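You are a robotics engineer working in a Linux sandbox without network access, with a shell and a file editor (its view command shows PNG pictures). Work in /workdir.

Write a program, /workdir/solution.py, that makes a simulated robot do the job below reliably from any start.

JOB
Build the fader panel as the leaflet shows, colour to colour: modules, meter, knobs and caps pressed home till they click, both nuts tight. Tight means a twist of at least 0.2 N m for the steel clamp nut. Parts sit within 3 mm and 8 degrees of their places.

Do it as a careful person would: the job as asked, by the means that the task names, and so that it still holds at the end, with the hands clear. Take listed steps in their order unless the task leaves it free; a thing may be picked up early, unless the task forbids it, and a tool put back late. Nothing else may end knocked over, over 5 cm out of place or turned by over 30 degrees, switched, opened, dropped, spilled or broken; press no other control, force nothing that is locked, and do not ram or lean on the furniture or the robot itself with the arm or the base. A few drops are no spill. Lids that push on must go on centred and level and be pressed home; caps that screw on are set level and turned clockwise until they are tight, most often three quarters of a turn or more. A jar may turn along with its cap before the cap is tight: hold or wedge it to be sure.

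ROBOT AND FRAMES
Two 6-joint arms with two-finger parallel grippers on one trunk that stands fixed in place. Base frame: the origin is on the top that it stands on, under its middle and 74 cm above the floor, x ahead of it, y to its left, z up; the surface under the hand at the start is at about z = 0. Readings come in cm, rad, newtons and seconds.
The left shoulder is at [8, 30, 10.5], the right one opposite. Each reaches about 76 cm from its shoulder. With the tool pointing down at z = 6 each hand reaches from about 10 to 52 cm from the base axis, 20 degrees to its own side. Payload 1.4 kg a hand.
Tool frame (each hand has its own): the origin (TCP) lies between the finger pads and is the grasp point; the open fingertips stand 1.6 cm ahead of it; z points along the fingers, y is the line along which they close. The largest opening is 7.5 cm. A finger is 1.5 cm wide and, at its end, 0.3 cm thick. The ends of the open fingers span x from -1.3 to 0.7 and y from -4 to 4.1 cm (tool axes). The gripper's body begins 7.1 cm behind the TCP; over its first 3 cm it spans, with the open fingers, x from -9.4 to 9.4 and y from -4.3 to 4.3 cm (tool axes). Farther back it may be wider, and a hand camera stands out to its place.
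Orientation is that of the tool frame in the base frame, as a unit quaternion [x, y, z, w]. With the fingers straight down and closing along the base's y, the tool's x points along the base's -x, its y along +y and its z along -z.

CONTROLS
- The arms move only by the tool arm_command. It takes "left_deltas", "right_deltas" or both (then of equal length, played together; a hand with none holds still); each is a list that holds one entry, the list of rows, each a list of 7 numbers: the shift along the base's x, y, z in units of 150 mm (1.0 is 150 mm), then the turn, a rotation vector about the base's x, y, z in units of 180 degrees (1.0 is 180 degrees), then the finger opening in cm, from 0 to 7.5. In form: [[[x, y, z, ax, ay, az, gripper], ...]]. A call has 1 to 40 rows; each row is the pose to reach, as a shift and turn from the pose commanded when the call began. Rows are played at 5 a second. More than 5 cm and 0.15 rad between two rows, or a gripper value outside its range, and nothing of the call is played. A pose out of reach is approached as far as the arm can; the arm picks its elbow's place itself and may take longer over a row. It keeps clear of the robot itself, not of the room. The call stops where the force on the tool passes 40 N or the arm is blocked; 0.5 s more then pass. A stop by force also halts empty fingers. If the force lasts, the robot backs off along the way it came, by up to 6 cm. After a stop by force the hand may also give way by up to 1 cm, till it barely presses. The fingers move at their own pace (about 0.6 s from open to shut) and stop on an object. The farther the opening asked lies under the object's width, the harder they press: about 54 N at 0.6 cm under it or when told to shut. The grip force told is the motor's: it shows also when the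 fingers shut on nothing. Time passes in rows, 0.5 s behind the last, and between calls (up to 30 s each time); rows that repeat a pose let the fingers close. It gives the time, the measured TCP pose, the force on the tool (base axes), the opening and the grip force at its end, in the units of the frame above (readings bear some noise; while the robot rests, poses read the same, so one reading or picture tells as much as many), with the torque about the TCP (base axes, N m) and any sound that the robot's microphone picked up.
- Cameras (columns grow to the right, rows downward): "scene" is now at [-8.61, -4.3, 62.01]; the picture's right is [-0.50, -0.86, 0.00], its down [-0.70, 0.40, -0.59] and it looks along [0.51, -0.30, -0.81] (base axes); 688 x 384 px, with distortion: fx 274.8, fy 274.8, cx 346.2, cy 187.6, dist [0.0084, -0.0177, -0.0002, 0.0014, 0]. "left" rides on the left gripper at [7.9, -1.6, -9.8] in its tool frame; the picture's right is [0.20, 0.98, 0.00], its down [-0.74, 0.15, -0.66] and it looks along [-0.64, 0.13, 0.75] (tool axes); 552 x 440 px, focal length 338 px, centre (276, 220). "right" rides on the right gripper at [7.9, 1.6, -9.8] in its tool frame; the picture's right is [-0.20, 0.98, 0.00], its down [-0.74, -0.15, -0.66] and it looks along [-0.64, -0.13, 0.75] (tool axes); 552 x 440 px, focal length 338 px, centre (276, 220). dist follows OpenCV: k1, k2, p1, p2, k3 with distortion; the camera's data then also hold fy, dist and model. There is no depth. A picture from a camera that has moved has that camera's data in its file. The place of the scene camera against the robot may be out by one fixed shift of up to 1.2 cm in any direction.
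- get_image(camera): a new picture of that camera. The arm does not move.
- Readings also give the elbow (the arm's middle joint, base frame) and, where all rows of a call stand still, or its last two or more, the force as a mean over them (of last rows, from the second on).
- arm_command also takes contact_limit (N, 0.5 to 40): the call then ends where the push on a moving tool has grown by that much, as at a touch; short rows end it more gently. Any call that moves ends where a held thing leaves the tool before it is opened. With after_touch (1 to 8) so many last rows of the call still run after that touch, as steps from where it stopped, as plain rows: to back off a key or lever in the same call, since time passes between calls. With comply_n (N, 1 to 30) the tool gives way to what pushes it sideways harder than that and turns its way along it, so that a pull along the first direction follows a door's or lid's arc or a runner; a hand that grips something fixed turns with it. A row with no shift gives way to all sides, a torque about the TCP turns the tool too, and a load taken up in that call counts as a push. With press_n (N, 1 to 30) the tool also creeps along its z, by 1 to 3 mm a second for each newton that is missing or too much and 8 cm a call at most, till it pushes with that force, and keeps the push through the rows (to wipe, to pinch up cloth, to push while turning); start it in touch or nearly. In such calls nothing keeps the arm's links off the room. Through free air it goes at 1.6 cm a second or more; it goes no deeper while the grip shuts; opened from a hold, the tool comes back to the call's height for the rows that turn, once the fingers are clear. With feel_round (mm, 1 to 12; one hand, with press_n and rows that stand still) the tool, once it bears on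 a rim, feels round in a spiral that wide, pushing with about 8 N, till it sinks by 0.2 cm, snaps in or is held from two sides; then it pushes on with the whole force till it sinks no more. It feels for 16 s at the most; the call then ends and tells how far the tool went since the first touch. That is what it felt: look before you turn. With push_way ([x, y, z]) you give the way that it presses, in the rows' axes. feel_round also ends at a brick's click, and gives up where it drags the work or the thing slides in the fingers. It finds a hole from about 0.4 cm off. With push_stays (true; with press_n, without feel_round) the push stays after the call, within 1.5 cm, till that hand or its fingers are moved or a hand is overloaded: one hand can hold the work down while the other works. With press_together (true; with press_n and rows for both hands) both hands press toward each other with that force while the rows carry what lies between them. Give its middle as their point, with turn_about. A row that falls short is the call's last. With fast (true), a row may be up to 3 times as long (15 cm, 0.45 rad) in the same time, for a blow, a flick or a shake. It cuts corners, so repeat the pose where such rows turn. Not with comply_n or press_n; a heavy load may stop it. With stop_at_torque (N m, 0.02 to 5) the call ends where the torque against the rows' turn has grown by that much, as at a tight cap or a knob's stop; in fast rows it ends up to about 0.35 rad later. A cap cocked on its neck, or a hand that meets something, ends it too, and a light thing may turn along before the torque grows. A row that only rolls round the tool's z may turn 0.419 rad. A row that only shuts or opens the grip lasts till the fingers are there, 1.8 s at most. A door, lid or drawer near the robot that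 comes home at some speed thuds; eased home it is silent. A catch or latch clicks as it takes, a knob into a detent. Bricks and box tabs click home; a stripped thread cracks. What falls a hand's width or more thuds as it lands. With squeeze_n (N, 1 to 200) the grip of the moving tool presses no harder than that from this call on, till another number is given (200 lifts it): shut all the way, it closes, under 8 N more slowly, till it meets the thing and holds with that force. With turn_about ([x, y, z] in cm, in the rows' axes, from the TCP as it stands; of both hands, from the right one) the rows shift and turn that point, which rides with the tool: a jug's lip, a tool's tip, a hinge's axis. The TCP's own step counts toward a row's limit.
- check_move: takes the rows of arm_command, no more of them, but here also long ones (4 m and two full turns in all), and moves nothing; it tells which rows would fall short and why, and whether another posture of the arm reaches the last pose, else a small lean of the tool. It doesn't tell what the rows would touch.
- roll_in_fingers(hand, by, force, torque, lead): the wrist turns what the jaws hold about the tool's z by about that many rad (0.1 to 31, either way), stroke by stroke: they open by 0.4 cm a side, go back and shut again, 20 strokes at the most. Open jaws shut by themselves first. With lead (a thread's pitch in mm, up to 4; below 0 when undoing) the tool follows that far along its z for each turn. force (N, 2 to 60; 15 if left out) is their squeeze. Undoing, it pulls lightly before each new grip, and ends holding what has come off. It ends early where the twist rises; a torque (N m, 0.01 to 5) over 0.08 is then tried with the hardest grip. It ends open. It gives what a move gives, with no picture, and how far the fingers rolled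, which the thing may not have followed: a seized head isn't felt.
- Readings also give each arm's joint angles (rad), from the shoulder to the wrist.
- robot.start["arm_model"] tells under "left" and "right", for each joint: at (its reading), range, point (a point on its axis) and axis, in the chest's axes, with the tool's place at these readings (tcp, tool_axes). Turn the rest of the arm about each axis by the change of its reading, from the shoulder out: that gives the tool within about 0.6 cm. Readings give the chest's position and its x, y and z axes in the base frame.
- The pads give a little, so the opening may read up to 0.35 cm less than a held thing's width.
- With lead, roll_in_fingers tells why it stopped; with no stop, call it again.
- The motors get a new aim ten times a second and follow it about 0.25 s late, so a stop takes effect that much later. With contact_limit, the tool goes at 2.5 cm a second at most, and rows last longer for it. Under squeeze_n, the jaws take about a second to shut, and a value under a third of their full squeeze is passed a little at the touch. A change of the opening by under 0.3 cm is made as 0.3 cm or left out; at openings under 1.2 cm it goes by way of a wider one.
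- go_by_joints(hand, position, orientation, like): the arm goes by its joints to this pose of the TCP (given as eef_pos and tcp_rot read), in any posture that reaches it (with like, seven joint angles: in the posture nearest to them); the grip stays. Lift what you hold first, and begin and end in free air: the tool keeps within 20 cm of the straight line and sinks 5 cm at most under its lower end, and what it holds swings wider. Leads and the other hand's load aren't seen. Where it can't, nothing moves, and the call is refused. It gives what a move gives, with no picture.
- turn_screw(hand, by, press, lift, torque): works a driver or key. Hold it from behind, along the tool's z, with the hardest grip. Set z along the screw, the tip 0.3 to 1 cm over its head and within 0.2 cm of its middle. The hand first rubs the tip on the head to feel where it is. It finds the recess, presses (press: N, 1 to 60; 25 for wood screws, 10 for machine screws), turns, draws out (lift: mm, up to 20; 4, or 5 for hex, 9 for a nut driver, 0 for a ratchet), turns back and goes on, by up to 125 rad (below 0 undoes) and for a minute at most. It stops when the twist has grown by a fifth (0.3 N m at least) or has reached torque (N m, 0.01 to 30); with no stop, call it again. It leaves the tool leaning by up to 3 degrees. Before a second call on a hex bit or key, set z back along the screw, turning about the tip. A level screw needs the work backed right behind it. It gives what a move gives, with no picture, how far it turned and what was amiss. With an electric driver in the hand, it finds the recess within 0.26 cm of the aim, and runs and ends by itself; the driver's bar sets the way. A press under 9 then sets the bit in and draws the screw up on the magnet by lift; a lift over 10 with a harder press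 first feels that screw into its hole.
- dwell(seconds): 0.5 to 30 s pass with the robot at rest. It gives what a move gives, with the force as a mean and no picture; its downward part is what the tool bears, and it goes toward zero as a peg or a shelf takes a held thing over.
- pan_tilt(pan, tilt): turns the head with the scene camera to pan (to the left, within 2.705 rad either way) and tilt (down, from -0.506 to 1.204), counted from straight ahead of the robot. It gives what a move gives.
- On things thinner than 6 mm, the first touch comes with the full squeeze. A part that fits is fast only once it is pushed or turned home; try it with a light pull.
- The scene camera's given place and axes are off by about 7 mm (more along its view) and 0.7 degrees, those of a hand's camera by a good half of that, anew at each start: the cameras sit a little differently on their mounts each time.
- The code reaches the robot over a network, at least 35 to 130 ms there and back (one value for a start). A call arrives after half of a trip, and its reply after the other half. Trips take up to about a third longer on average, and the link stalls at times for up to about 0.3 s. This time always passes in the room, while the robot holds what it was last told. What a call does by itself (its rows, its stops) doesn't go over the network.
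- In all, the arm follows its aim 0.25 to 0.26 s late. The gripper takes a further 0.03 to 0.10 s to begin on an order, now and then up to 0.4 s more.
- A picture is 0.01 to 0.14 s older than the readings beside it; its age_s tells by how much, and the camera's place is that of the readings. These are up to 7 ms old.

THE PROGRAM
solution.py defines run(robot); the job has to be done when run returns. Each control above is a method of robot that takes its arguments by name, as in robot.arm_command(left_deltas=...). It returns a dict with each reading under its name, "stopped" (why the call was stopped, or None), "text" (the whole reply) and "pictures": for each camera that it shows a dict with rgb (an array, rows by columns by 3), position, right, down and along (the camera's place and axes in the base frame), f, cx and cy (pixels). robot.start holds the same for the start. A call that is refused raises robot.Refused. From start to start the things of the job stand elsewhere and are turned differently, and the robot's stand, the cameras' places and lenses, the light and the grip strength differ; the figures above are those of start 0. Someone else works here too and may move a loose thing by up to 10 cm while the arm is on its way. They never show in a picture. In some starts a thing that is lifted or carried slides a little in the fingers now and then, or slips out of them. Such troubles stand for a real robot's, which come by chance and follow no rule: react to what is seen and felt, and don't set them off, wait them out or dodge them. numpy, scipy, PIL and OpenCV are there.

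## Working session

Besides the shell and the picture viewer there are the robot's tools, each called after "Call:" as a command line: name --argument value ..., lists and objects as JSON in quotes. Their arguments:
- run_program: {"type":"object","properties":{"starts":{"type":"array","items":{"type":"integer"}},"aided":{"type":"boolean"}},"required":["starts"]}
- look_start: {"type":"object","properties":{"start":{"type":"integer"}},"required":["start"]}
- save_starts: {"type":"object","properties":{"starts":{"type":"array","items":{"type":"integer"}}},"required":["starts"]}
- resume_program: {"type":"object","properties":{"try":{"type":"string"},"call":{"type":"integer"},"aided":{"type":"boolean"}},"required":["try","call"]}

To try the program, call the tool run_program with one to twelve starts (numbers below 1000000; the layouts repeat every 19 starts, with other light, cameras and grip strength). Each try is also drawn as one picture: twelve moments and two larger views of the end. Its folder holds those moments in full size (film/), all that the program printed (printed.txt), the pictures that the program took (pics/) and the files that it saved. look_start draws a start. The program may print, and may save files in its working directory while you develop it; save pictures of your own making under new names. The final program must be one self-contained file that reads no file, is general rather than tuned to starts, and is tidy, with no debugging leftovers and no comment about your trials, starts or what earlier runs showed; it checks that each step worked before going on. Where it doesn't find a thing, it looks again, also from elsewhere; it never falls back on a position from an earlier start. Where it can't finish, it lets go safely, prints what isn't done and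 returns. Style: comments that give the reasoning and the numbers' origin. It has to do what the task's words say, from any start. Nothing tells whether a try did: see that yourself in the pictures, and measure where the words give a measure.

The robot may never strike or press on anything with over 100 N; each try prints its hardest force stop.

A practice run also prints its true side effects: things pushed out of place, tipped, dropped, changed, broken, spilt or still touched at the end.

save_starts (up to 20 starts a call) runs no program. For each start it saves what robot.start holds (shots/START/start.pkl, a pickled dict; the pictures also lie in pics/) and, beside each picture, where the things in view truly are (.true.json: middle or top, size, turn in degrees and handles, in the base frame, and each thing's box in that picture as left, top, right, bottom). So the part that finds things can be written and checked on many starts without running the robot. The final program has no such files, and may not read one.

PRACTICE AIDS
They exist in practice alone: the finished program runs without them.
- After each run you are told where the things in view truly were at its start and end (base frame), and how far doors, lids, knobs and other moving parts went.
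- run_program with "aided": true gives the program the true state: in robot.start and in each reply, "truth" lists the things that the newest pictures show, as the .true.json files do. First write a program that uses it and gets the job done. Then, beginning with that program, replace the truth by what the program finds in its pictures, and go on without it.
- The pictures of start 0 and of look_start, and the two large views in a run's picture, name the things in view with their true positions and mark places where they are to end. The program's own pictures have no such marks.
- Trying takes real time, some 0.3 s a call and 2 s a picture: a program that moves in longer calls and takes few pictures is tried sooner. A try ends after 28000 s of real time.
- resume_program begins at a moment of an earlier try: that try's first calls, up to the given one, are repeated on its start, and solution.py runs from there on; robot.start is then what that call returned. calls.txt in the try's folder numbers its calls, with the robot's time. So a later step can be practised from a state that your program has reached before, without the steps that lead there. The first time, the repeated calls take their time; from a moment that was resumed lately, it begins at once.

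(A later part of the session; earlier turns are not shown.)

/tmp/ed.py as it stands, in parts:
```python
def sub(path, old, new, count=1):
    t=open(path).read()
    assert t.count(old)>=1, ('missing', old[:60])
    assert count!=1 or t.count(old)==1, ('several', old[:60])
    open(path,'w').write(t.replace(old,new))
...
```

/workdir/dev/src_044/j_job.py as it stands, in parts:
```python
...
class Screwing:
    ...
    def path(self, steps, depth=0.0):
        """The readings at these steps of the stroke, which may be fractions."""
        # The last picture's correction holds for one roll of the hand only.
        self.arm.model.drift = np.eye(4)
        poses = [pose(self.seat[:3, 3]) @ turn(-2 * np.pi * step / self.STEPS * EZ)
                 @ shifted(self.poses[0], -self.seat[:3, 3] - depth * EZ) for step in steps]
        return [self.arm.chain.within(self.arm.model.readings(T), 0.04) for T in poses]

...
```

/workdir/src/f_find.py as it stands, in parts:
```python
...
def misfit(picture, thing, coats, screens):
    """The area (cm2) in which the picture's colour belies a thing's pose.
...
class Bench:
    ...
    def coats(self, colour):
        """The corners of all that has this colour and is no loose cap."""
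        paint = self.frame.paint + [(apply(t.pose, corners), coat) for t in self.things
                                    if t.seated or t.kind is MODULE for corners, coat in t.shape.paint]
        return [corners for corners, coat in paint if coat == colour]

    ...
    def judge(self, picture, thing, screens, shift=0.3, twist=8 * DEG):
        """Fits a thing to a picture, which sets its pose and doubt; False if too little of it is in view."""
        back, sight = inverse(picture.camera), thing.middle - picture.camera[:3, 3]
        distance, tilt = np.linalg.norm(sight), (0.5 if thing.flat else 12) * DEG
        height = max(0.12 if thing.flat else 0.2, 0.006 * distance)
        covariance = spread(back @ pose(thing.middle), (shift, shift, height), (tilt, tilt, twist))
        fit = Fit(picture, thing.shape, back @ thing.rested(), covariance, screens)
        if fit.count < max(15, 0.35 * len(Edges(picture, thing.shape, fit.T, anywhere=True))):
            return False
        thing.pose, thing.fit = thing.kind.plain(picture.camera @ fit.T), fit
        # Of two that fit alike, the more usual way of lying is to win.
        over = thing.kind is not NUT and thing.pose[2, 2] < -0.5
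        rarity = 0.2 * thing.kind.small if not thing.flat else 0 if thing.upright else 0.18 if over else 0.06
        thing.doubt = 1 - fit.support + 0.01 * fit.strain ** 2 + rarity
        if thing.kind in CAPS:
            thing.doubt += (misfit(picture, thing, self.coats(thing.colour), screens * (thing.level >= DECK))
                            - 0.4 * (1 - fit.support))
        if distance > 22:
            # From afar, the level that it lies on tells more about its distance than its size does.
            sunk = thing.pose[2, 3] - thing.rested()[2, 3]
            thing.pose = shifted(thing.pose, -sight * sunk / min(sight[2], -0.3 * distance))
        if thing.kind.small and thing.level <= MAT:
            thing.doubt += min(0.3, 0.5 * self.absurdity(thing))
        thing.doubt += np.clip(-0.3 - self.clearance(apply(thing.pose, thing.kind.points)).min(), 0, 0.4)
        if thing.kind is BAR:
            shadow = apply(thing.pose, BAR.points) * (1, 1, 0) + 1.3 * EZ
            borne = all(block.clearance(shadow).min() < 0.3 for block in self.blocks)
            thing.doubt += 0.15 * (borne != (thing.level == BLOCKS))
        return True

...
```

```bash
cd /workdir; python - <<'E'
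import sys; sys.path.insert(0,'dev')
from ed import sub
sub('src/f_find.py','''            thing.doubt += (misfit(picture, thing, self.coats(thing.colour), screens * (thing.level >= DECK))
                            - 0.4 * (1 - fit.support))''','''            among = screens if thing.level >= DECK else []
            thing.doubt += misfit(picture, thing, self.coats(thing.colour), among) - 0.4 * (1 - fit.support)''')
E
cat dev/t_rep2.py; cat dev/t_replay.py; cd dev; (time python t_rep2.py 2>&1 | cut -c1-170) 2>&1 | tail -90
```

```text
import subprocess,sys
from t_drops import drops
for d in drops('044'):
    t=d['truth'] and d['truth'][0]; name=d['name'].split(' ',1) if d['name'].split()[0] in('red','green','blue','yellow') else [None,d['name']]
    if t and t[0][2]>4 and d['run'][-1]!='5' and not d['run'].endswith('11') and (len(sys.argv)<2 or sys.argv[1] in d['name']):
        print('==',d['run'],d['name'],t[0],t[1]['yaw'],t[1]['tilt'],flush=True)
        subprocess.run(['python','t_replay.py',d['run'],str(d['n']),str(min(d['grip'] or d['end'],d['n']+45)),name[1]]+[name[0]]*bool(name[0]))
"""t_replay.py RUN a b [kind colour] : replays notice() on logged pictures"""
from nutdata import *
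import time
run,a,b=sys.argv[1],int(sys.argv[2]),int(sys.argv[3]); kind=KINDS[sys.argv[4]] if len(sys.argv)>4 else NUT; colour=sys.argv[5] if len(sys.argv)>5 else None
L=LK(run); B=None; last=None
for n in sorted(L):
    l=L[n]
    if not a<=n<=b or l['load']: continue
    p=picture(run,n,l); p.l=l
    if B is None:
        B=bench_of(p); B.things=[t for t in B.things if t.seated or not (t.kind is kind and t.colour==colour)]; B.rebuild()
        B.room=room_solids(B.console,(-25.3,19.3))
    have=[t for t in B.all_of(kind,colour) if not t.seated]
    x,y=next((s[2:] for st in STEPS for s in st[::-1] if s[0] is kind and s[1]==colour))
    B.missed=None if have or a==0 else (kind,colour,B.console@flat_pose(x,y,kind.seat))
    t0=time.time(); B.notice(p)
    txt=' | '.join('%s tilt %3.0f yaw %4.0f d%.2f %s v%d%s'%(t.middle.round(1),np.degrees(np.arccos(np.clip(t.pose[2,2],-1,1))),np.degrees(np.arctan2(t.pose[1,2],t.pose[0,2])),t.doubt,'sure' if t.sure else '?',len(t.views),'*%d'%np.linalg.norm(t.middle-p.camera[:3,3]) if p in t.views[:1] else '') for t in B.all_of(kind,colour) if not t.seated)
    if txt!=last: print(n,'%.1fs'%(time.time()-t0),txt,'leads',len(B.leads))
    last=txt
print('leads',[(p.round().astype(int).tolist()[:2]) for p,w in B.leads if w in (kind,colour or kind)])
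1258 0.4s [ 28.6 -13.6   5.4] tilt   0 yaw   60 d0.31 sure v3 leads 1
1263 2.4s  leads 1
1274 3.0s [ 28.5 -13.5   5.4] tilt   0 yaw   52 d0.41 ? v2*35 leads 2
1278 0.2s [ 28.5 -13.5   5.4] tilt   0 yaw   52 d0.41 ? v2 leads 3
1282 2.5s [ 28.5 -13.6   5.4] tilt   0 yaw  178 d0.35 ? v3*32 leads 3
leads []
== 044_start1 green fader cap [27.6, -22.6, 5.3] 175.0 170
1455 0.2s  leads 2
1458 3.6s [ 26.8 -21.6   5.3] tilt   0 yaw  -21 d0.47 ? v1*19 leads 1
1461 5.7s [ 26.8 -21.8   5.5] tilt  90 yaw  173 d0.38 ? v2*17 leads 2
1464 7.7s [ 26.8 -21.6   5.4] tilt  90 yaw  176 d0.37 sure v3*18 leads 2
1466 5.4s [ 26.8 -21.6   5.4] tilt  90 yaw  176 d0.37 sure v3*17 leads 2
leads []
== 044_start10 yellow module [29.5, -10.4, 5.6] 100.0 160
166 0.6s  leads 0
leads [[32, -12]]
== 044_start10 red keycap [18.3, -2.2, 5.6] 91.0 0
1265 0.9s [17.6 -2.4  5.8] tilt   0 yaw   31 d0.17 sure v2*17 leads 0
1268 0.1s [17.2 -2.5  5.9] tilt   0 yaw  115 d0.05 sure v3*18 leads 0
1271 0.1s [17.4 -2.6  5.8] tilt   0 yaw -117 d0.11 sure v3*17 leads 0
1274 0.3s [17.4 -2.5  5.8] tilt   0 yaw  137 d0.08 sure v3*16 leads 0
leads []
== 044_start3 yellow module [35.3, -36.9, 6.5] -84.0 0
145 1.1s  leads 4
154 0.7s [ 34.4 -37.5   6.4] tilt   0 yaw  -54 d0.17 sure v1*32 leads 3
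158 1.0s [ 34.4 -37.4   6.5] tilt   0 yaw   38 d0.19 sure v1*17 leads 3
leads []
== 044_start3 red knob [32.2, -33.1, 5.2] -5.0 90
536 3.1s [ 31.3 -33.4   5.4] tilt  90 yaw  -96 d0.40 ? v1*21 leads 0
539 3.4s [ 31.3 -33.7   5.2] tilt  90 yaw  -96 d0.19 sure v2*14 leads 0
leads []
== 044_start3 yellow knob [36.7, -18.3, 6.3] -20.0 29
596 2.6s [ 35.7 -18.7   6.4] tilt   0 yaw   -6 d0.29 ? v1*15 leads 0
599 4.8s [ 35.8 -18.8   6.3] tilt   0 yaw -106 d0.33 ? v2*15 leads 0
602 4.5s [ 36.  -19.    6.4] tilt  28 yaw -179 d0.35 sure v3*16 leads 0
605 4.6s [ 35.7 -18.8   6.5] tilt  30 yaw -179 d0.45 ? v1*15 leads 0
leads []
== 044_start3 yellow fader cap [30.8, -22.1, 6.9] 76.0 0
821 1.0s  leads 0
842 4.5s [ 30.  -20.1   5.1] tilt  90 yaw  -15 d0.40 ? v1*19 leads 2
845 0.0s [ 30.  -20.1   5.1] tilt  90 yaw  -15 d0.40 ? v1 leads 2
848 0.9s [ 30.1 -22.4   6.7] tilt   0 yaw  -66 d0.15 sure v2*24 leads 2
851 0.1s [ 30.1 -22.6   6.9] tilt   0 yaw  116 d0.10 sure v3*14 leads 2
854 0.1s [ 30.1 -22.6   6.9] tilt   0 yaw  116 d0.10 sure v3 leads 2
858 0.1s [ 30.1 -22.6   6.9] tilt   0 yaw   63 d0.11 sure v3*21 leads 2
861 0.0s [ 30.1 -22.6   6.9] tilt   0 yaw   63 d0.11 sure v3 leads 2
leads [[30, -25], [31, -27]]
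== 044_start3 red keycap [49.0, -0.6, 7.0] -33.0 87
1141 0.7s [51.8 -4.2  0.5] tilt 180 yaw  -24 d0.51 ? v1*23 leads 0
1144 1.1s [51.7 -4.1  0.6] tilt 180 yaw  -72 d0.43 ? v2*17 leads 0
1149 1.0s [51.8 -4.2  0.5] tilt 180 yaw   13 d0.42 sure v3*25 leads 0
1154 1.1s [51.7 -4.2  0.6] tilt 180 yaw  -26 d0.45 sure v3*17 leads 0
1157 1.1s [51.6 -4.1  0.6] tilt 180 yaw  -43 d0.40 sure v3*17 leads 0
leads []
== 044_start6 yellow knob [35.7, -9.9, 5.5] 58.0 87
674 2.7s [ 36.2 -10.8   5.6] tilt  90 yaw  152 d0.29 ? v1*21 leads 0
678 2.8s [ 36.3 -10.9   5.5] tilt  90 yaw  142 d0.26 ? v2*15 leads 0
681 0.1s [ 36.3 -10.9   5.5] tilt  90 yaw  142 d0.26 ? v2 leads 0
686 2.7s [ 36.2 -10.9   5.5] tilt  90 yaw  139 d0.23 ? v3*15 leads 0
689 4.6s [ 36.2 -11.    5.7] tilt  90 yaw  138 d0.23 sure v3*17 leads 0
694 6.0s [ 36.2 -10.9   5.6] tilt  90 yaw  138 d0.23 sure v3*15 | [ 37.7 -28.6   5.4] tilt  23 yaw  -86 d0.52 ? v1*29 leads 0
leads []
== 044_start6 blue fader cap [29.3, -15.8, 5.4] 0.0 90
1022 2.8s  leads 0
1025 2.8s [ 29.9 -16.9   5.4] tilt  90 yaw  166 d0.16 ? v1*17 leads 0
1028 0.1s [ 29.9 -16.9   5.4] tilt  90 yaw  166 d0.16 ? v1 leads 0
1032 2.6s [ 29.9 -16.8   5.4] tilt  90 yaw  165 d0.21 sure v2*16 leads 0
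1035 0.1s [ 29.9 -16.8   5.4] tilt  90 yaw  166 d0.14 sure v3*27 leads 0
1039 0.1s [ 29.9 -16.8   5.4] tilt  90 yaw  166 d0.17 sure v3*24 leads 0
1043 0.0s [ 29.9 -16.8   5.4] tilt  90 yaw  166 d0.17 sure v3 leads 0
leads []
== 044_start6 green fader cap [26.5, -23.3, 5.1] 90.0 180
1197 2.8s  leads 1
1200 3.3s [ 27.1 -24.1   5.3] tilt   0 yaw   95 d0.49 ? v1*17 leads 2
1203 6.1s [ 27.1 -24.3   5. ] tilt 180 yaw -148 d0.44 sure v2*14 leads 3
1206 2.9s [ 27.1 -24.3   5.4] tilt  90 yaw   90 d0.31 sure v3*16 leads 3
1209 2.2s [ 27.2 -24.7   5.3] tilt  90 yaw   91 d0.12 sure v3*18 leads 3
1215 8.5s [ 27.1 -24.2   5.1] tilt 179 yaw  -94 d0.46 sure v3*15 leads 3
1220 6.6s [ 27.  -24.8   5.4] tilt  90 yaw  -90 d0.43 sure v3*13 leads 3
1222 2.5s [ 27.  -24.9   5.4] tilt  90 yaw  -89 d0.23 sure v3*13 leads 3
1225 4.2s [ 27.  -24.5   5.4] tilt  90 yaw   90 d0.40 sure v3*15 leads 3
1228 0.1s [ 27.3 -24.7   5.4] tilt  90 yaw   90 d0.13 sure v3*17 leads 3
1231 5.6s [ 27.1 -24.1   5.4] tilt  90 yaw   90 d0.37 sure v3*17 leads 3
1234 3.8s [ 27.2 -24.1   5.3] tilt  90 yaw   91 d0.38 sure v3*19 leads 3
1237 1.8s [ 26.8 -24.2   5.3] tilt   0 yaw   92 d0.40 sure v3*20 leads 3
leads [[27, -24]]

real	4m12.493s
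user	5m58.882s
sys	0m8.043s
```

```bash
cd /workdir; cat src/g_grasp.py; cat src/i_hands.py
```

```text
from f_find import *

# ---------------------------------------------------------------------------
# Which arm takes a part, how, and where it goes next.
# Costs are in rough units of risk: 1 is a noticeably worse grip or posture.
# ---------------------------------------------------------------------------

PITCHES = np.arange(-36, 37, 6) * DEG  # beyond this the gripper's body comes down on the table
CANTS = np.array([0, 12, -12, 24, -24]) * DEG  # beyond this the upper finger misses even a knob
SKEWS = np.array([0, 14, -14, 28, -28]) * DEG
RELEASE = 0.9  # how much wider than a part the fingers open to let go of it
LOOK = 4.0  # from this far behind the grip, the fingers no longer hide the part


class Move:
    """An arm takes a thing from the tool pose pick, with the fingers that far open.

    It comes from the readings hover along down. held is the thing's pose once the pads have squared it.
    """

    def __init__(self, arm, pick, held, hover, down, width, opening, cost):
        self.arm, self.pick, self.held, self.hover, self.down = arm, pick, held, hover, down
        self.width, self.opening, self.cost, self.direct = width, opening, cost, True


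def strain(arm, poses, rise):
    """The cost of coming near the joints' ends at these poses or that far above them; infinite beyond reach."""
    low, high = (arm.model.rough_readings(T) for T in (poses, shifted(poses, rise * EZ)))
    leeway = np.minimum(arm.chain.leeway(low), arm.chain.leeway(high))
    return np.where(leeway > 0.045, 6 * np.maximum(0.2 - leeway, 0) + 12 * arm.chain.overbend(high), np.inf)


def cheapest(costs, most):
    """The indices of the lowest finite costs, in their order."""
    order = np.argsort(costs, axis=None)[:most]
    return zip(*np.unravel_index(order[np.isfinite(costs.flat[order])], costs.shape))


def fallen(thing, T, level):
    """A part as it comes to lie when it is let go at T: on the face that is lowest."""
    kind, up = thing.kind, T[2, :3]
    R = T[:3, :3] @ rotation(unit(np.cross(np.eye(3)[np.argmax(np.abs(up))] * np.sign(up), up))
                             * np.arccos(min(1.0, np.abs(up).max())))
    T = pose(apply(T, kind.middle) - R @ kind.middle, R)
    return Thing(kind, thing.colour, shifted(T, (level - apply(T, kind.corners)[:, 2].min()) * EZ))


class Picks:
    """The tool poses from which the fingers can take a thing as it lies.

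    The hand may pitch about the line along which it closes. With a cant it also leans along
    that line, away from the robot's own body, and tips a small part as it closes. As a last
    resort it takes a part by an end, or comes skewed about the vertical and turns it with the pads.
    """

    def __init__(self, thing, obstacles, failed=(), cants=(0,), last_resort=False):
        self.thing, self.obstacles = thing, obstacles
        self.failed = [move for move in failed if np.linalg.norm(move.pick[:3, 3] - thing.middle) < 3]
        self.fitting = {}
        self.own = None if thing.kind.small else Obstacles(thing.solids)
        kind, T = thing.kind, thing.pose
        corners = apply(T, kind.corners)
        asides = (0, 0.35, -0.35) + (0.7, -0.7) * last_resort
        skews = SKEWS if last_resort and (kind.turns < 24 or abs(T[2, 2]) < 0.9) else (0,)
        pitch, aside, short = (v.ravel() for v in np.meshgrid(PITCHES, asides, (0, 0.3, 0.7)))
        poses, grabs, costs, self.ways = [np.zeros((0, 4, 4))], [np.zeros((0, 4, 4))], [[]], []
        for (point, axis, width), side, cant, skew in itertools.product(kind.grips, (1, -1), cants, skews):
            middle, y = apply(T, point), side * T[:3, :3] @ axis
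            if abs(y[2]) > (0.1 if kind.turns == 24 and axis[2] == 0 else 0.3 if cant else 0.6):
                continue
            # With a diagonal near the way they close, a part would jam between the pads instead of turning.
            if skew and np.arctan2(np.ptp(corners @ unit(np.cross(y, EZ))), width) - abs(skew) < 28 * DEG:
                continue
            # The fingertips' lower corner stays 0.25 cm above the thing's underside.
            depth = ((corners - middle) @ unit(y * y[2] - EZ)).max() - 0.25
            depth = min(kind.bite, depth - (width / 2 + 0.7) * abs(np.sin(cant))) - short
            tipping = pose(middle, rotation(skew * EZ) @ rotation(cant * unit(np.cross(y, EZ)))) @ pose(-middle)
            y = tipping[:3, :3] @ y
            down = unit(y * y[2] - EZ)
            z = np.outer(np.cos(pitch), down) + np.outer(np.sin(pitch), np.cross(y, down))
            R = np.stack([np.cross(y, z), np.broadcast_to(y, z.shape), z], axis=-1)
            bite = (depth - np.maximum(*((x - aside) * -np.sin(pitch) for x in (0.73, -0.54)))) / np.cos(pitch)
            held_at = np.c_[aside, 0 * aside, TIP - bite]
            enough = bite > -0.3
            poses.append(pose(middle - (R @ held_at[..., None])[..., 0], R)[enough])
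            grabs.append(inverse(tipping @ T) @ poses[-1])  # the tool in the thing's frame
            costs.append((2 * np.abs(aside) + 2 * short + 3 * np.maximum(0.3 - bite, 0) + 3 * abs(y[2])
                          + 2 * abs(cant) + 3 * abs(skew)
                          + 0.3 * (axis is not kind.grips[0][1] and kind.turns < 4) + 0.3 * abs(point[1]))[enough])
            self.ways += [(down, width, (width + 1.4 * abs(np.sin(skew))) / np.cos(skew))] * enough.sum()
        self.poses, self.grabs, self.costs = (np.concatenate(part) for part in (poses, grabs, costs))

    def turn_to(self, T):
        """0 for the poses that are turned like T, up to 2 for those that are turned right round."""
        return np.abs(3 - np.einsum("nij,ij->n", self.poses[:, :3, :3], T[:3, :3])) / 2

    def cost_for(self, arm):
        cost = self.costs + strain(arm, self.poses, 2.0)
        some = np.isfinite(cost)
        if some.any():
            room = guard_room(arm.chain, arm.model.rough_readings(self.poses[some]), 3.0)
            # The command leads the tool by some millimetres, and the guard is known to a centimetre.
            tight = 0.4 * np.maximum(2.5 - room, 0) + 5 * np.maximum(1.5 - room, 0)
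            cost[some] += np.where(room > 0, tight * (1 + len(self.failed) / 2), np.inf)
        # A plan should stay the same when it is made anew on the way, but not when it has failed.
        failures = sum(np.exp(-self.turn_to(move.pick) / 0.1) * (1 if move.arm is arm else 0.5) for move in self.failed)
        return cost + 0.25 * np.sqrt(self.turn_to(arm.tool)) + failures * (1 + failures)

    def fit(self, i):
        """(opening, added cost) with which the fingers get round the thing, or None."""
        if i not in self.fitting:
            T, self.fitting[i] = self.poses[i], None
            for spare, margin, cost in ((1.6, 0.4, 0), (1.1, 0.2, 0.4), (0.7, 0.05, 1.2)):
                opening = min(OPEN, self.ways[i][2] + spare)
                if self.obstacles.admit(T, opening, margin) and (not self.own or self.own.admit(T, opening, 0)):
                    self.fitting[i] = opening, cost
                    break
        return self.fitting[i]

    def move(self, arm, i, cost):
        """The move for one of the poses, if the arm gets there."""
        T, (down, width, _), fit = self.poses[i], self.ways[i], self.fit(i)
        q = fit and arm.reaches(T, 0.03)
        if q is None or self.obstacles.room(arm, q, fit[0]) <= 0:
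            return None
        options = []
        # Near the robot's own body there is more room along the fingers than straight above.
        for way in (down, T[:3, 2]):
            hover = arm.reaches(shifted(T, -LOOK * way), 0.03)
            if hover is None or arm.chain.overbend(hover) > 0:
                hover = raised(arm, q, LOOK, -way)
            options.append((min(self.obstacles.room(arm, hover, fit[0]), 1.5), hover, way))
        room, hover, down = max(options, key=lambda option: option[0])
        if room < 0.3 or hover is q:
            return None
        return Move(arm, T, T @ inverse(self.grabs[i]), hover, down, width, fit[0], cost + fit[1] + 1.5 - room)


class Planner:
    def __init__(self, bench, arms):
        self.bench, self.arms, self.failed = bench, arms, []

    def obstacles(self, but=None):
        return Obstacles(self.bench.room + self.bench.blocks + self.bench.solids(but))

    @staticmethod
    def home_costs(arm, kind, grabs, home):
        """For each grab (the tool in the part's frame) and each of the part's like turns: tool pose and cost."""
        places = home @ kind.spins @ grabs[:, None]
        lean = np.arccos(np.clip(-grabs[:, 2, 2], -1, 1))
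        cost = np.where(lean < 27 * DEG, (lean / (14 * DEG)) ** 2, np.inf)
        cost = np.repeat(cost[:, None], kind.turns, axis=1)
        some = np.isfinite(cost[:, 0])
        cost[some] += strain(arm, places[some], kind.brim - kind.seat + 0.6)
        return places, cost

    def way_home(self, arm, home):
        """The pose at home in which the held thing is best put in, or None."""
        thing = arm.load.thing
        places, costs = self.home_costs(arm, thing.kind, inverse(arm.load.hold)[None], home)
        obstacles = self.obstacles()
        for _, k in cheapest(costs, 24):
            if obstacles.admit(shifted(places[0, k], 0.15 * EZ), arm.opening + RELEASE, 0.1):
                return home @ thing.kind.spins[k]
        return None

    def direct(self, picks, home):
        """The best move that takes a thing straight home, or None."""
        kind, best = picks.thing.kind, None
        for arm in self.arms:
            first = picks.cost_for(arm)
            some = np.flatnonzero(np.isfinite(first))
            places, costs = self.home_costs(arm, kind, picks.grabs[some], home)
            costs += first[some, None]
            for i, in cheapest(costs.min(axis=1), 200):
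                if best and costs[i].min() >= best.cost:
                    break
                width = picks.ways[some[i]][1]
                cost = picks.fit(some[i]) and next((costs[i, k] for k, in cheapest(costs[i], 8)
                                                    if picks.obstacles.admit(places[i, k], width + RELEASE, 0.15)), None)
                move = cost is not None and picks.move(arm, some[i], cost)
                if move and (not best or move.cost < best.cost):
                    best = move
        return best

    @staticmethod
    def set_down_costs(kind, grabs):
        """For each grab and each pitch of the tool: the cost of letting go of the part like that."""
        ups = np.array([tool_pose(np.zeros(3), 0, pitch)[2, :3] for pitch in PITCHES])
        tilt = np.arccos(np.clip(grabs[:, 2, :3] @ ups.T, -1, 1))
        # Up to 33 degrees a part falls upright; with more it is only a step on the way.
        askew = np.abs(tilt - np.pi / 2 * np.rint(tilt / (np.pi / 2)))
        return (np.where(askew < 33 * DEG, (askew / (18 * DEG)) ** 2, np.inf) + (PITCHES / (30 * DEG)) ** 2
                + 8 * np.rint(tilt / (np.pi / 2)))

    def spots(self, thing, home, obstacles):
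        """Free places on board and table, and the cost of each: they should be handy for the arm nearest home."""
        # What slips on the way there should land well away from the table's edges.
        points = apply(self.bench.console, self.bench.GRID[inside((-22, 23, -42, 48), self.bench.GRID)])
        points[:, 2] = self.bench.ground(points)
        level = np.ptp(self.bench.ground(points[:, None] + 2.5 * self.bench.AROUND), axis=1) == 0
        room = np.min([solid.clearance(points + 0.4 * EZ) for solid in obstacles.solids[2:]], axis=0)
        radius = min((np.linalg.norm((points - arm.chain.foot)[:, :2], axis=1) for arm in self.arms),
                     key=lambda r: r[np.argmin(np.linalg.norm(points - home[:3, 3], axis=1))])
        cost = (0.1 * np.maximum(np.abs(radius - 31) - 5, 0) + 0.4 * np.maximum(6 - room, 0)
                + 0.01 * np.linalg.norm(points - thing.middle, axis=1))
        free = level & (room > 3.5)
        return points[free], cost[free]

    def set_down(self, arm, thing, grab, width, home):
        """(cost, tool pose) for laying a held thing down where it can be taken better; None if there is no place."""
        kind, obstacles = thing.kind, self.obstacles(thing)
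        spots, spot_costs = self.spots(thing, home, obstacles)
        pitch_costs = self.set_down_costs(kind, grab[None])[0]
        tools, costs, (hand, pad) = [], [], hand_points(round(width + RELEASE, 1))
        for j, in cheapest(pitch_costs, 3):
            R = turned(tool_pose(np.zeros(3), 0, PITCHES[j])[:3, :3], 18)
            middle = R @ apply(inverse(grab), kind.middle)
            # If the fingertips stick out below the part, it has to drop the rest of the way.
            underside = (apply(inverse(grab), kind.corners) @ R[0, 2]).min()
            drop = np.clip(underside - (hand @ R[0, 2] - pad).min() + 0.1, 0, 0.8)
            middle[:, 2] = underside - drop
            tools.append(pose(spots[:, None] - middle, R))
            costs.append(pitch_costs[j] + 5 * drop + spot_costs[:, None] + strain(arm, tools[-1], 2.0)
                         + np.where(guard_room(arm.chain, arm.model.rough_readings(tools[-1]).reshape(-1, 6), 4.0) > 3,
                                    0, np.inf).reshape(len(spots), -1))
        if not costs:
            return None
        # A little chance keeps the candidates from being all alike.
        tools, costs = np.array(tools), np.array(costs)
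        others, found, trials = Obstacles(obstacles.solids[2:]), [], 0
        for index in cheapest(costs + np.random.default_rng(0).random(costs.shape), 1500):
            T = tools[index] @ inverse(grab)
            points = apply(T, kind.points)
            if (np.ptp(self.bench.ground(points)) > 0 or others.clearance(points) < 1.2
                    or not obstacles.admit(shifted(tools[index], 0.1 * EZ), width + RELEASE, 0.5)):
                continue
            onward = self.outlook(Picks(fallen(thing, T, spots[index[1], 2]), obstacles), home)
            found.append((costs[index] + min(onward, 12 + spot_costs[index[1]]), tools[index]))
            trials += 4 if onward < 8 else 1
            if trials >= 24:
                break
        return min(found, key=lambda f: f[0], default=None)

    def outlook(self, picks, home):
        """The cost of a thing's next move if it lies like that: home, or else one turn nearer to upright."""
        if picks.thing.upright:
            move = self.direct(picks, home)
            return move.cost if move else np.inf
        costs = (np.min([picks.cost_for(arm) for arm in self.arms], axis=0)
                 + self.set_down_costs(picks.thing.kind, picks.grabs).min(axis=1, initial=np.inf))
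        return next((3.5 + costs[i] for i, in cheapest(costs, 30) if picks.fit(i)), np.inf)

    def plan(self, thing, home):
        """The best move with a thing, or None."""
        body = [np.zeros(3)] + [arm.chain.foot for arm in self.arms]
        cramped = thing.kind.small and np.linalg.norm((body - thing.middle)[:, :2], axis=1).min() < 13
        picks = functools.partial(Picks, thing, self.obstacles(thing), self.failed)
        best = self.choose(picks(CANTS if cramped else (0,)), home)
        if thing.kind.small and (best is None or best.cost > 15 or cramped and best.cost > 5):
            best = self.choose(picks(CANTS, last_resort=True), home) or best
        return best

    def choose(self, picks, home):
        """The best of the picks: straight home, or else to a place from where the thing gets there."""
        thing = picks.thing
        best = self.direct(picks, home)
        for arm in self.arms:
            later = self.set_down_costs(thing.kind, picks.grabs).min(axis=1, initial=np.inf)
            first, tried = picks.cost_for(arm) + 3.5, []  # a second handling has its own risk
            for i, in cheapest(first + later, 2500):
                if len(tried) == 3 or best and first[i] + later[i] >= best.cost:
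                    break
                if any(np.abs(picks.poses[i, :3, :3] - R).max() < 0.08 for R in tried):
                    continue
                move = picks.move(arm, i, first[i])
                if move:
                    tried.append(move.pick[:3, :3])
                    rest = self.set_down(arm, thing, picks.grabs[i], move.width, home)
                    move.cost, move.direct = move.cost + (rest[0] if rest else np.inf), False
                    if rest and (not best or move.cost < best.cost):
                        best = move
        return best
from h_look import *

# ---------------------------------------------------------------------------
# Taking parts and laying them down.
# ---------------------------------------------------------------------------


class Hands(Scout):
    HOVER = 3.0  # the hand leaves straight upward by this much

    def __init__(self, robot):
        super().__init__(robot)
        self.farther = {}  # for each hand and kind, the corrections of the parts that went home

    def approach(self, kind, colour, home):
        """Brings a hand over a part, until the look from there confirms the plan."""
        arm, picture, second_looks = None, None, 0
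        for attempt in range(9):
            thing = self.find(kind, colour, home)
            move = self.planner.plan(thing, home)
            say(' plan', thing, thing.middle, round(np.degrees(np.arccos(np.clip(thing.pose[2, 2], -1, 1)))), round(thing.doubt, 2), thing.sure, move and (move.arm.hand, move.direct, round(move.cost, 1), round(np.degrees(np.arccos(-move.pick[2, 2]))), move.opening))  # DEV
            fresh = picture in thing.views[:1]
            if move is None and second_looks > 2:
                break
            if move is None or fresh and not thing.sure and second_looks < 2:
                arm, picture, second_looks = None, self.inspect(thing.middle, thing.views), second_looks + 1
                continue
            shift, twist = np.linalg.norm(gap(move.arm.tool, move.arm.model.tool(move.hover)).reshape(2, 3), axis=1)
            there = arm is move.arm and shift < 1.5 and twist < 0.35
            if there and fresh:
                return thing, move
            if there:
                self.planner.failed.append(move)
                arm = None
                continue
            # If each look changes the plan, the same arm's last one has to do.
            settled = fresh and arm is move.arm and attempt >= 5
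            arm = move.arm
            try:
                self.travel(arm, move.hover, move.opening)
            except Trouble:
                self.planner.failed += [move, move]
                raise
            if settled:
                return thing, move
            picture = self.study(arm)
        self.shunned.append(thing.middle)
        raise Trouble(f"no sure way to take the {thing}")

    def take(self, kind, colour, home):
        thing, move = self.approach(kind, colour, home)
        arm = move.arm
        arm.grip = move.opening
        self.glide(arm, shifted(move.pick, -2.0 * move.down), move.pick)
        arm.settle(move.pick, (0.15, 0.15, 0.1), 1.5 * DEG, tries=3)
        say(' at pick', gap(move.pick, arm.tool)[:3], arm.force)  # DEV
        self.bench.forget(thing)
        if np.linalg.norm(gap(move.pick, arm.tool)[:3]) < 0.5:
            hold = inverse(arm.tool) @ move.held
            arm.set_grip(0, squeeze_n=200)
            say(' gripped', arm.opening, move.width)  # DEV
            # The pads give by about a millimetre.
            if abs(arm.opening - move.width + 0.08) < 0.3:
                arm.load = Load(thing, hold, move, np.median(self.farther.get((arm.hand, kind), [0.0])))
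                self.rise(arm, self.HOVER, -move.down)
                self.watch(arm)
                return arm
        self.let_go(arm, move.opening, -move.down)
        self.planner.failed.append(move)
        self.bench.leads.append((thing.middle, colour or kind))
        raise Trouble(f"the fingers didn't get the {thing} as planned")

    def watch(self, arm, pressing=False):
        """A look that has to show the load in the fingers."""
        self.verify(arm)
        picture = self.look(arm, pressing)
        if not picture.shows_load:
            raise Trouble(f"the {arm.load.thing} isn't seen in the fingers")
        return picture

    def let_go(self, arm, opening, way=EZ):
        arm.load = None
        arm.relax()
        arm.set_grip(opening)
        self.rise(arm, self.HOVER, way)

    def lay_down(self, arm, home):
        """Lays the load on a free place, turned as far upright as the hand can."""
        load = arm.load
        for _ in range(4):
            found = self.planner.set_down(arm, load.thing, inverse(load.hold), load.width, home)
            if found is None:
                break
            T = found[1] @ load.hold
            self.travel(arm, raised(arm, arm.model.readings(found[1]), self.HOVER))
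            self.study(arm)
            moved = np.linalg.norm(gap(T, found[1] @ load.hold).reshape(2, 3), axis=1) > (0.4, 0.1)
            points = apply(T, load.thing.kind.points)
            if not moved.any() and Obstacles(self.bench.solids()).clearance(points) > 0.8:
                say(' lay down at', apply(T, load.thing.kind.middle), round(np.degrees(np.arccos(np.clip(T[2, 2], -1, 1)))), round(found[0], 1))  # DEV
                return self.release_at(arm, T @ inverse(load.hold), self.bench.ground(points).max())
        self.put_back(arm)

    def put_back(self, arm):
        """Returns the load to where it was taken from."""
        load, move = arm.load, arm.load.origin
        self.travel(arm, move.hover)
        sunk = load.thing.level - apply(move.pick, load.points)[:, 2].min()
        say(' put back', sunk)  # DEV
        self.release_at(arm, shifted(move.pick, max(sunk, 0) * EZ), load.thing.level, -move.down)

    def release_at(self, arm, goal, level, way=EZ):
        load = arm.load
        T = goal @ load.hold
        # Commanded 2 mm too deep, the soft arm sets it down with about 2 N.
        self.glide(arm, shifted(goal, 1.5 * way), shifted(goal, -0.2 * EZ), free=False)
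        self.let_go(arm, load.width + RELEASE + 0.6, way)
        self.bench.things.append(fallen(load.thing, T, level))
        self.study(arm)

    def free_hands(self, home):
        """After trouble: gets whatever is held safely out of the fingers."""
        for arm in self.arms:
            for way in (lambda: self.lay_down(arm, home), lambda: self.put_back(arm), lambda: self.put_back(arm)):
                if arm.load:
                    try:
                        way()
                    except Trouble as trouble:
                        say('TROUBLE in freeing', trouble)  # DEV
                        continue
```

```bash
cd /workdir; cat src/h_look.py
```

```text
from g_grasp import *
from base import say  # DEV

# ---------------------------------------------------------------------------
# Getting about and looking round.
# ---------------------------------------------------------------------------


class Trouble(Exception):
    """A step went wrong in a way that a new try may mend."""


class Load:
    """A thing in the fingers. hold is its pose in the tool's frame, and origin the move that took it.

    One camera tells its distance only by its size, to a millimetre or two; farther is the
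    correction along the line of sight that contacts at known heights have shown.
    """

    def __init__(self, thing, hold, origin, farther):
        self.thing, self.origin, self.width, self.farther = thing, origin, origin.width, farther
        # The pads centre it and turn its nearest axis along the way they close.
        across = hold[1, :3]
        k = np.argmax(np.abs(across))
        R = hold[:3, :3] if thing.kind.turns == 24 and k < 2 else (
            rotation(np.cross(hold[:3, k] * np.sign(across[k]), EY)) @ hold[:3, :3])
        self.point = min((grip[0] for grip in thing.kind.grips), key=lambda p: np.linalg.norm(apply(hold, p)))
        self.hold = pose(apply(hold, self.point) * (1, 0, 1) - R @ self.point, R)
        self.gripped = self.seen = self.hold
        self.expect(self.hold, (0.25, 0.04, 0.15), (0.7, 2.5, 0.7))
        self.clearest = 0.8  # the best support that its fits have had

    def scatter_of(self, hold, shift, degrees):
        return spread(pose(apply(hold, self.point)), shift, np.array(degrees) * DEG)

    def expect(self, hold, shift, degrees):
        self.usual, self.scatter = hold, self.scatter_of(hold, shift, degrees)

    @property
    def points(self):
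        return apply(self.hold, self.thing.kind.points)

    @property
    def firm(self):
        """Whether it still sits between the pads about as it was gripped."""
        slid = (apply(self.hold, self.point) - apply(self.gripped, self.point))[2]
        return slid < 0.45 and angle_between(self.hold[:3, 2], self.gripped[:3, 2]) < 15 * DEG

    def see(self, picture, mount, pressing):
        """Measures the hold. False if the thing isn't seen in the fingers."""
        back, first = inverse(mount), self.seen is self.gripped
        sight = unit(apply(back @ self.seen, self.point))

        def fitted(hold, scatter, tries):
            return best_fit(picture, self.thing.shape, back @ hold, carried(back, scatter), (), tries, self.clearest - 0.1)

        def moved(fit):
            # Only a shift across the view counts: a thing's apparent size changes with the light.
            return np.linalg.norm(np.cross(apply(fit.T, self.point), sight)) > (0.35 if first else 0.14)

        fit = plain = fitted(self.usual, self.scatter, 2)
        if moved(fit) or fit.support < self.clearest - 0.1:
            # One camera can't tell a slide from a shift across its view, but things slide downwards.
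            down = unit(-(picture.camera @ back)[2, :3] * (1, 0, 1))
            scatter = self.scatter_of(self.seen, (0.08 + 0.07 * first, 0.04, 0.08), (1, 3, 1))
            scatter[:3, :3] += 0.25 * np.outer(down, down)
            slid = fitted(shifted(self.seen, 0.3 * down), scatter, 5)
            if moved(slid) and slid.support > fit.support + (-0.05 if moved(fit) else 0.1):
                fit = slid
        # A touch may have swung it about the line between the pads. But while it is
        # pressed into its place, that place hides some of its edges.
        pivot, least = pose(apply(self.seen, self.point)), (10 if self.thing.kind.small else 2) * DEG
        for angle in (0, 20, -20, 40, -40, 60, -60, 80, -80):
            if fit.support < self.clearest - (0.45 if pressing else 0.3):
                hold = pivot @ turn(angle * DEG * EY) @ inverse(pivot) @ self.seen
                swung = fitted(hold, self.scatter_of(hold, (0.4, 0.05, 0.3), (2, 9, 2)), 2)
                if swung.support > fit.support + 0.13 and angle_between(swung.T[:3, 2], plain.T[:3, 2]) > least:
                    fit = swung
        self.support = fit.support  # DEV
        if fit.support < (0.5 if moved(fit) else 0.4):
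            return False
        self.seen, self.clearest = mount @ fit.T, max(self.clearest, fit.support)
        self.hold = mount @ shifted(fit.T, self.farther * sight)
        if fit is not plain:
            self.expect(self.seen, (0.15, 0.04, 0.12), (0.7, 2.5, 0.7))
            say('   refit', round(plain.support, 2))  # DEV
        return True

    def turn_over(self):
        """Notes that a nut is the other way up than was thought."""
        self.gripped = self.seen = self.hold = self.hold @ NUT_OVER
        self.expect(self.hold, (0.15, 0.04, 0.15), (0.7, 2.5, 0.7))

    def touches(self, picture, T, height):
        """Learns from a picture that showed it at T while it bore on something of known height."""
        sight = unit(apply(T, self.point) - picture.camera[:3, 3])
        self.farther = float(np.clip(self.farther + 0.8 * (height - T[2, 3]) / sight[2], -0.3, 0.3))


class Scout:
    """Both arms, the bench, and all that it takes to know where things are."""

    # Half a module's length round each thing may be in the way after someone has moved it,
    # so long ways keep above the tallest of them.
    CLUTTER = box_solid((-100, -150, 0), (150, 150, MAT + 4.2))

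    def __init__(self, robot):
        self.robot = robot
        self.arms = [Arm(robot, hand) for hand in ("left", "right")]
        self.random = np.random.default_rng(0)
        self.bench, self.planner, self.views = None, None, {}
        self.shunned = []  # places of parts for which no way was found

    # -- Moving ---------------------------------------------------------------

    def surroundings(self, arm):
        """The solids in an arm's way, and those that it keeps out of on long ways."""
        other = next(a for a in self.arms if a is not arm)
        studs = box_solid((-10.2, -17.2, 0), (10.2, 11.2, STUD_TOP)).moved(self.bench.console)
        return self.bench.room + self.bench.solids() + arm_solids(other), [self.CLUTTER, studs]

    def obstacles(self, arm):
        return Obstacles(sum(self.surroundings(arm), []))

    def verify(self, arm):
        """Raises Trouble if the last move was stopped or the load has gone."""
        if arm.load and arm.opening < arm.load.width - 0.6:
            self.lose(arm)
        if arm.reply["stopped"]:
            raise Trouble(f"the {arm.hand} arm was stopped: {arm.reply['stopped']}")

    def lose(self, arm):
        thing, arm.load = arm.load.thing, None
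        below = arm.tool[:3, 3] * (1, 1, 0) + MAT * EZ
        if min(solid.clearance(below + EZ) for solid in self.bench.frame.solids) < 2:
            below[2] = PANEL
        self.bench.last_seen[thing.kind, thing.colour] = below
        self.bench.leads.append((below, thing.colour or thing.kind))
        raise Trouble(f"the {thing} has left the fingers")

    def travel(self, arm, q, opening=None):
        """Takes an arm to joint readings by a free way, after the other one has made room."""
        for other in self.arms:
            if other is not arm and not other.parked:
                self.park(other)
        self.drive(arm, q, arm.grip if opening is None else opening)

    def drive(self, arm, q, opening):
        # A way that was barred is tried again higher up.
        for least in (0, 2, 4):
            legs = plan_way(arm, q, opening, *self.surroundings(arm), least)
            if legs is None:
                raise Trouble(f"no free way for the {arm.hand} arm")
            arm.parked = False
            if opening > arm.opening and legs[0] and guard_room(arm.chain, arm.here, opening) < 2:
                # There is no room to open the fingers before the hand has risen.
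                arm.cruise(legs[:1])
                self.verify(arm)
                legs = legs[1:]
            arm.grip = opening
            arm.cruise(legs)
            self.verify(arm)
            if np.abs(arm.q - q).max() < 0.07:
                return
            say('  fell short', arm.q - q)  # DEV
        raise Trouble(f"the {arm.hand} arm doesn't get there")

    def glide(self, arm, *goals, free=True):
        """Moves the tool along straight lines."""
        path, origin = [], arm.tool
        for goal in goals:
            part, origin = arm.line(goal, origin=origin), goal
            if part is None:
                raise Trouble(f"beyond the {arm.hand} arm's reach")
            path += part
        arm.follow(path, free=free)
        self.verify(arm)

    def rise(self, arm, height, way=EZ):
        arm.follow([raised(arm, arm.here, h, way) for h in np.linspace(0, height, int(height) + 2)[1:]])
        self.verify(arm)

    def park(self, arm):
        """Folds an arm high on its own side, as far out as the wall allows."""
        outward, obstacles = np.sign(arm.chain.foot[1]) * arm.chain.sign[0], self.obstacles(arm)
        for heading in (50, 35, 20, 5):
            q = np.array([outward * heading * DEG, -0.11, 1.87, 1.38, np.pi / 2, 0])
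            if obstacles.room(arm, q, OPEN) >= 3:
                break
        self.drive(arm, q, arm.grip)
        arm.parked = True

    # -- Taking pictures ------------------------------------------------------

    def look(self, arm, pressing=False):
        """A picture of the hand's camera, placed by the console where that is in view."""
        model, bench = arm.model, self.bench
        model.drift = np.eye(4)
        picture = arm.picture()
        if arm.load:
            picture.shows_load = arm.load.see(picture, model.mount, pressing)
            picture.blockers += [s.moved(inverse(model.mount) @ arm.load.hold) for s in arm.load.thing.shape.solids]
        T, covariance = model.prior(picture.state, bench.console)
        if pressing:
            # The joints give behind their encoders.
            covariance = covariance + spread(inverse(model.mount), 0.35, 1.0 * DEG)
        screens = [solid.moved(inverse(picture.camera)) for thing in bench.loose() for solid in thing.solids]
        fit = best_fit(picture, bench.built, T, covariance, screens, tries=6 if len(model.sightings) < 8 else 2)
        sound = not pressing and fit.support > 0.6
        if fit.support < 0.62 and fit.count > 100 and len(model.sightings) >= 8:
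            # Now and then the joints come to rest a centimetre off their readings.
            wide = best_fit(picture, bench.built, T, covariance + spread(inverse(model.mount), 0.7, 1.3 * DEG), screens, tries=3)
            if wide.support > fit.support + 0.12:
                fit, sound = wide, False
                say('   wide')  # DEV
        picture.anchored = fit.support > (0.6 if len(model.sightings) < 8 else 0.5) and fit.count > 60
        if picture.anchored:
            miss = gap(picture.camera @ inverse(model.mount), bench.console @ inverse(model.mount @ fit.T))  # DEV
            say('   look', arm.hand, round(fit.support, 2), fit.count, round(fit.strain, 1), miss[:3], miss[3:] / DEG, *(('load', round(arm.load.support, 2), apply(arm.load.hold, arm.load.point), gap(arm.load.usual, arm.load.hold)[3:] / DEG) if arm.load else ()))  # DEV
            if sound and (fit.strain < 7 or len(model.sightings) < 12):
                model.learn(picture.state, bench.console, fit)
            picture.camera = bench.console @ inverse(fit.T)
            model.drift = picture.camera @ inverse(arm.tool @ model.mount)
        else:  # DEV
            say('   look', arm.hand, 'free', round(fit.support, 2), fit.count, *(('load', round(arm.load.support, 2), apply(arm.load.hold, arm.load.point), gap(arm.load.usual, arm.load.hold)[3:] / DEG) if arm.load else ()))  # DEV
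        return picture

    def study(self, arm):
        picture = self.look(arm)
        self.bench.notice(picture)
        return picture

    def locate_console(self):
        """Finds the console with the scene camera, turning the head if it has to."""
        data, (pan, tilt) = self.robot.start["pictures"]["scene"], self.robot.start["head pan, tilt"]
        for turn_by in (0, 0, 0.4, -0.4, 0.8):
            picture = Picture(data)
            console = find_console(picture)
            if console is not None:
                self.bench = Bench(console, find_leaflet(picture, console))
                self.planner = Planner(self.bench, self.arms)
                return
            self.robot.pan_tilt(pan=pan + turn_by, tilt=tilt)
            data = self.robot.get_image(camera="scene")["pictures"]["scene"]
        raise Trouble("the console isn't in sight")

    def aimed_at(self, arm, point, distances, count):
        """Random readings with which the camera looks at a point from such a distance; the sight lines."""
        yaw, tilt, distance = self.random.uniform((-np.pi, -0.25, distances[0]), (np.pi, 0.5, distances[1]), (count, 3)).T
        R = Rotation.from_euler("ZY", np.c_[yaw, -tilt]).as_matrix() @ DOWN
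        sight = R @ arm.model.mount[:3, 2] * distance[:, None]
        q = arm.model.rough_readings(pose(point - sight - R @ arm.model.mount[:3, 3], R))
        good = arm.chain.leeway(q) > 0.07
        return q[good], sight[good]

    def see_fingers(self, arm):
        """The fingers show how the camera sits on the hand."""
        picture = arm.picture()
        picture.blockers = []
        fit = best_fit(picture, finger_shape(arm.hand, arm.opening), *arm.model.prior(None, np.eye(4)))
        say('   fingers', arm.opening, round(fit.support, 2))  # DEV
        if fit.support > 0.5:
            arm.model.learn(None, np.eye(4), fit)

    def calibrate(self, arm):
        """Looks at the console from the postures that tell most about the arm's errors."""
        console, model, obstacles = self.bench.console, arm.model, self.obstacles(arm)
        self.see_fingers(arm)
        views = []
        for distances in ((19, 30), (25, 45)):
            if len(views) < 30:
                readings, sights = self.aimed_at(arm, apply(console, (0, -2, DECK)), distances, 300)
                views += [(q, np.linalg.norm(sight)) for q, sight in zip(readings[:70], sights)
                          if obstacles.room(arm, q, OPEN) > 1.5]

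        def gain(view):
            q, distance = view
            _, J, scatter = model.expect((q, np.sign(q - arm.q)), console)
            learnt = np.linalg.slogdet(np.eye(6) + np.linalg.solve(scatter * (distance / 20) ** 2, J @ model.covariance @ J.T))[1]
            # The first view is a plain one that shows the whole console.
            return learnt - (3 * abs(q[5]) + abs(distance - 27) if not done else 0)

        done = 0
        for _ in range(min(12, len(views))):
            q, _ = views.pop(int(np.argmax([gain(view) for view in views])))
            try:
                self.travel(arm, q, (OPEN, 5, 3, 1.8, OPEN)[done])
            except Trouble:
                continue
            if self.look(arm).anchored:
                model.drift, done = np.eye(4), done + 1
                if done == 5:
                    say('calibrated', arm.hand, gap(model.design, model.mount)[:3], model.value[:6] / DEG, model.value[6:9])  # DEV
                    return
                if done > 1:
                    self.see_fingers(arm)
        raise Trouble(f"the {arm.hand} camera doesn't find the console")

    def overviews(self, arm):
        """Postures high over the table, each with the cells of the bench's grid that it shows well."""
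        if arm not in self.views:
            cells, obstacles, lens = self.bench.cells, self.obstacles(arm), arm.picture()
            screens, views = self.bench.room[2:] + self.bench.frame.solids, []
            # The hand points down, more or less, at any heading and roll.
            for q in self.random.uniform([-1.8, -0.4, 0.8, 0.9, 1.0, -1.95], [1.8, 0.7, 2.1, 1.48, 2.15, 1.95], (1200, 6)):
                T = arm.model.tool(q)
                if len(views) < 350 and 9 < T[2, 3] < 30 and T[2, 2] < -0.6 and obstacles.room(arm, q, OPEN) > 2:
                    lens.camera = T @ arm.model.mount
                    sight = cells - lens.camera[:3, 3]
                    distance = np.linalg.norm(sight, axis=1)
                    shown = (distance < 43) & (-sight[:, 2] > 0.6 * distance) & lens.inside(lens.pixel(cells), 18)
                    shown[shown] = lens.shows(cells[shown], screens, 0.5)
                    views.append((q, shown))
            self.views[arm] = views
        return self.views[arm]

    def sweep(self, arm, interest, least, until=lambda: False):
        """Takes the overviews that show most of the interesting cells, whose interest then fades."""
        views = self.overviews(arm)
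        for _ in range(10):
            worth = [interest @ shown - 2 * np.abs(q - arm.q).max() for q, shown in views]
            q, shown = views[int(np.argmax(worth))]
            if until() or (interest * (interest > 0.2)) @ shown < least:
                return
            del views[int(np.argmax(worth))]
            try:
                self.travel(arm, q, OPEN)
            except Trouble:
                continue
            self.study(arm)
            interest[shown] *= 0.1

    def survey(self):
        self.locate_console()
        bench = self.bench
        for arm in self.arms:
            self.park(arm)
        # Parts are laid out on the board and round it.
        interest = 1.0 * bench.over((-34, 24, -51, 52), bench.cells)
        for arm in self.arms:
            self.calibrate(arm)
            # Each arm's errors tell a little about where the robot truly stands against the console.
            base = sum(a.model.value[Calibration.FOOT][:2] for a in self.arms) * 0.4
            bench.room = room_solids(bench.console, bench.leaflet, flat_pose(*base, 0))
            share = np.where(bench.cells[:, 1] * arm.chain.foot[1] > 0, 1, 0.15 if arm is self.arms[0] else 1)
            mine = interest * share
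            self.sweep(arm, mine, 5)
            interest = mine / share
        say('survey', [(str(t), t.middle.round(1).tolist(), round(t.doubt, 2)) for t in bench.things])  # DEV

    def inspect(self, point, earlier=()):
        return self.study(self.view(point, earlier))

    def view(self, point, earlier=()):
        """Brings a camera near a point, on another side than the earlier pictures were. Returns its arm."""
        options = []
        for arm in self.arms:
            readings, sights = self.aimed_at(arm, point, (16, 34), 600)
            costs = 0.25 * np.linalg.norm(sights, axis=1) + 0.3 * np.abs(readings - arm.q).max(axis=1) + arm.parked
            costs += 15 * arm.chain.overbend(readings)
            for picture in earlier:
                costs += 6 * np.maximum(unit(sights) @ unit(point - picture.camera[:3, 3]) - 0.6, 0)
            options += [(cost, arm, q, sight) for cost, q, sight in zip(costs, readings, sights)]
        screens = Obstacles(self.bench.room[1:] + [s for s in self.bench.solids() if s.clearance(point) > 0.7])
        obstacles = {arm: self.obstacles(arm) for arm in self.arms}
        for _, arm, q, sight in sorted(options, key=lambda option: option[0])[:200]:
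            line = point + 0.5 * EZ - np.linspace(0.05, 0.8, 25)[:, None] * sight
            if screens.clearance(line) > 0.3 and obstacles[arm].room(arm, q, OPEN) > 0.5:
                self.travel(arm, q, OPEN)
                return arm
        raise Trouble("no view of that place")

    def find(self, kind, colour, home):
        """A loose part of this kind. One that couldn't be taken is only chosen again if there is no other."""
        bench = self.bench

        def known():
            return [thing for thing in bench.all_of(kind, colour) if not thing.seated
                    and all(np.linalg.norm(thing.middle - point) > 2 for point in self.shunned)]

        bench.missed, tried = (kind, colour, home), []
        for round_ in range(3):
            if not known():
                self.follow_signs(kind, colour, known, tried)
            if not known():
                self.comb(None if round_ else bench.last_seen.get((kind, colour)), known)
                self.shunned = self.shunned if known() else []
        self.follow_signs(kind, colour, known, tried)
        bench.missed = None
        if not known():
            raise Trouble(f"the {colour + ' ' if colour else ''}{kind.name} is nowhere to be seen")
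        return known()[0]

    def follow_signs(self, kind, colour, until, tried):
        """Looks closely, from up to three sides, at the places where there are signs of a part."""
        bench, last = self.bench, self.bench.last_seen.get((kind, colour))

        def earlier(point):
            return [picture for place, picture in tried if np.linalg.norm(point - place) < 3]

        for _ in range(12):
            # A cap of that colour may have been taken for another kind.
            signs = [(t.middle, t.views) for t in bench.loose() if t.kind in CAPS and t.colour == colour
                     and kind in CAPS and (not t.sure or t.doubt > 0.3 or len(bench.all_of(t.kind, colour)) > 1)]
            signs = [(point, []) for point, what in bench.leads[::-1] if what in (kind, colour or kind)
                     and all(np.linalg.norm((point - t.middle)[:2]) > 2 for t in bench.loose())] + signs
            signs = [sign for sign in signs if len(earlier(sign[0])) < 3]
            if until() or not signs:
                return
            point, views = min(signs, key=lambda sign: len(earlier(sign[0])) + (
                0 if last is None else min(1.5, np.linalg.norm(sign[0] - last) / 10)))
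            say(' inspect', point)  # DEV
            try:
                tried.append((point, self.inspect(point, views + [picture for picture in earlier(point) if picture])))
            except Trouble:
                tried += [(point, None)] * 2

    def comb(self, last, until):
        """Looks all over the bench, or round the place where a part was last seen."""
        cells = self.bench.cells
        # Who moves a thing leaves it within 10 cm.
        interest = np.ones(len(cells)) if last is None else 3.0 * (np.linalg.norm((cells - last)[:, :2], axis=1) < 14)
        say(' sweep', last)  # DEV
        middle = np.average(cells, axis=0, weights=interest + 1e-9)
        for arm in sorted(self.arms, key=lambda a: np.linalg.norm(middle - a.chain.foot)):
            self.sweep(arm, interest, 4, until)
```

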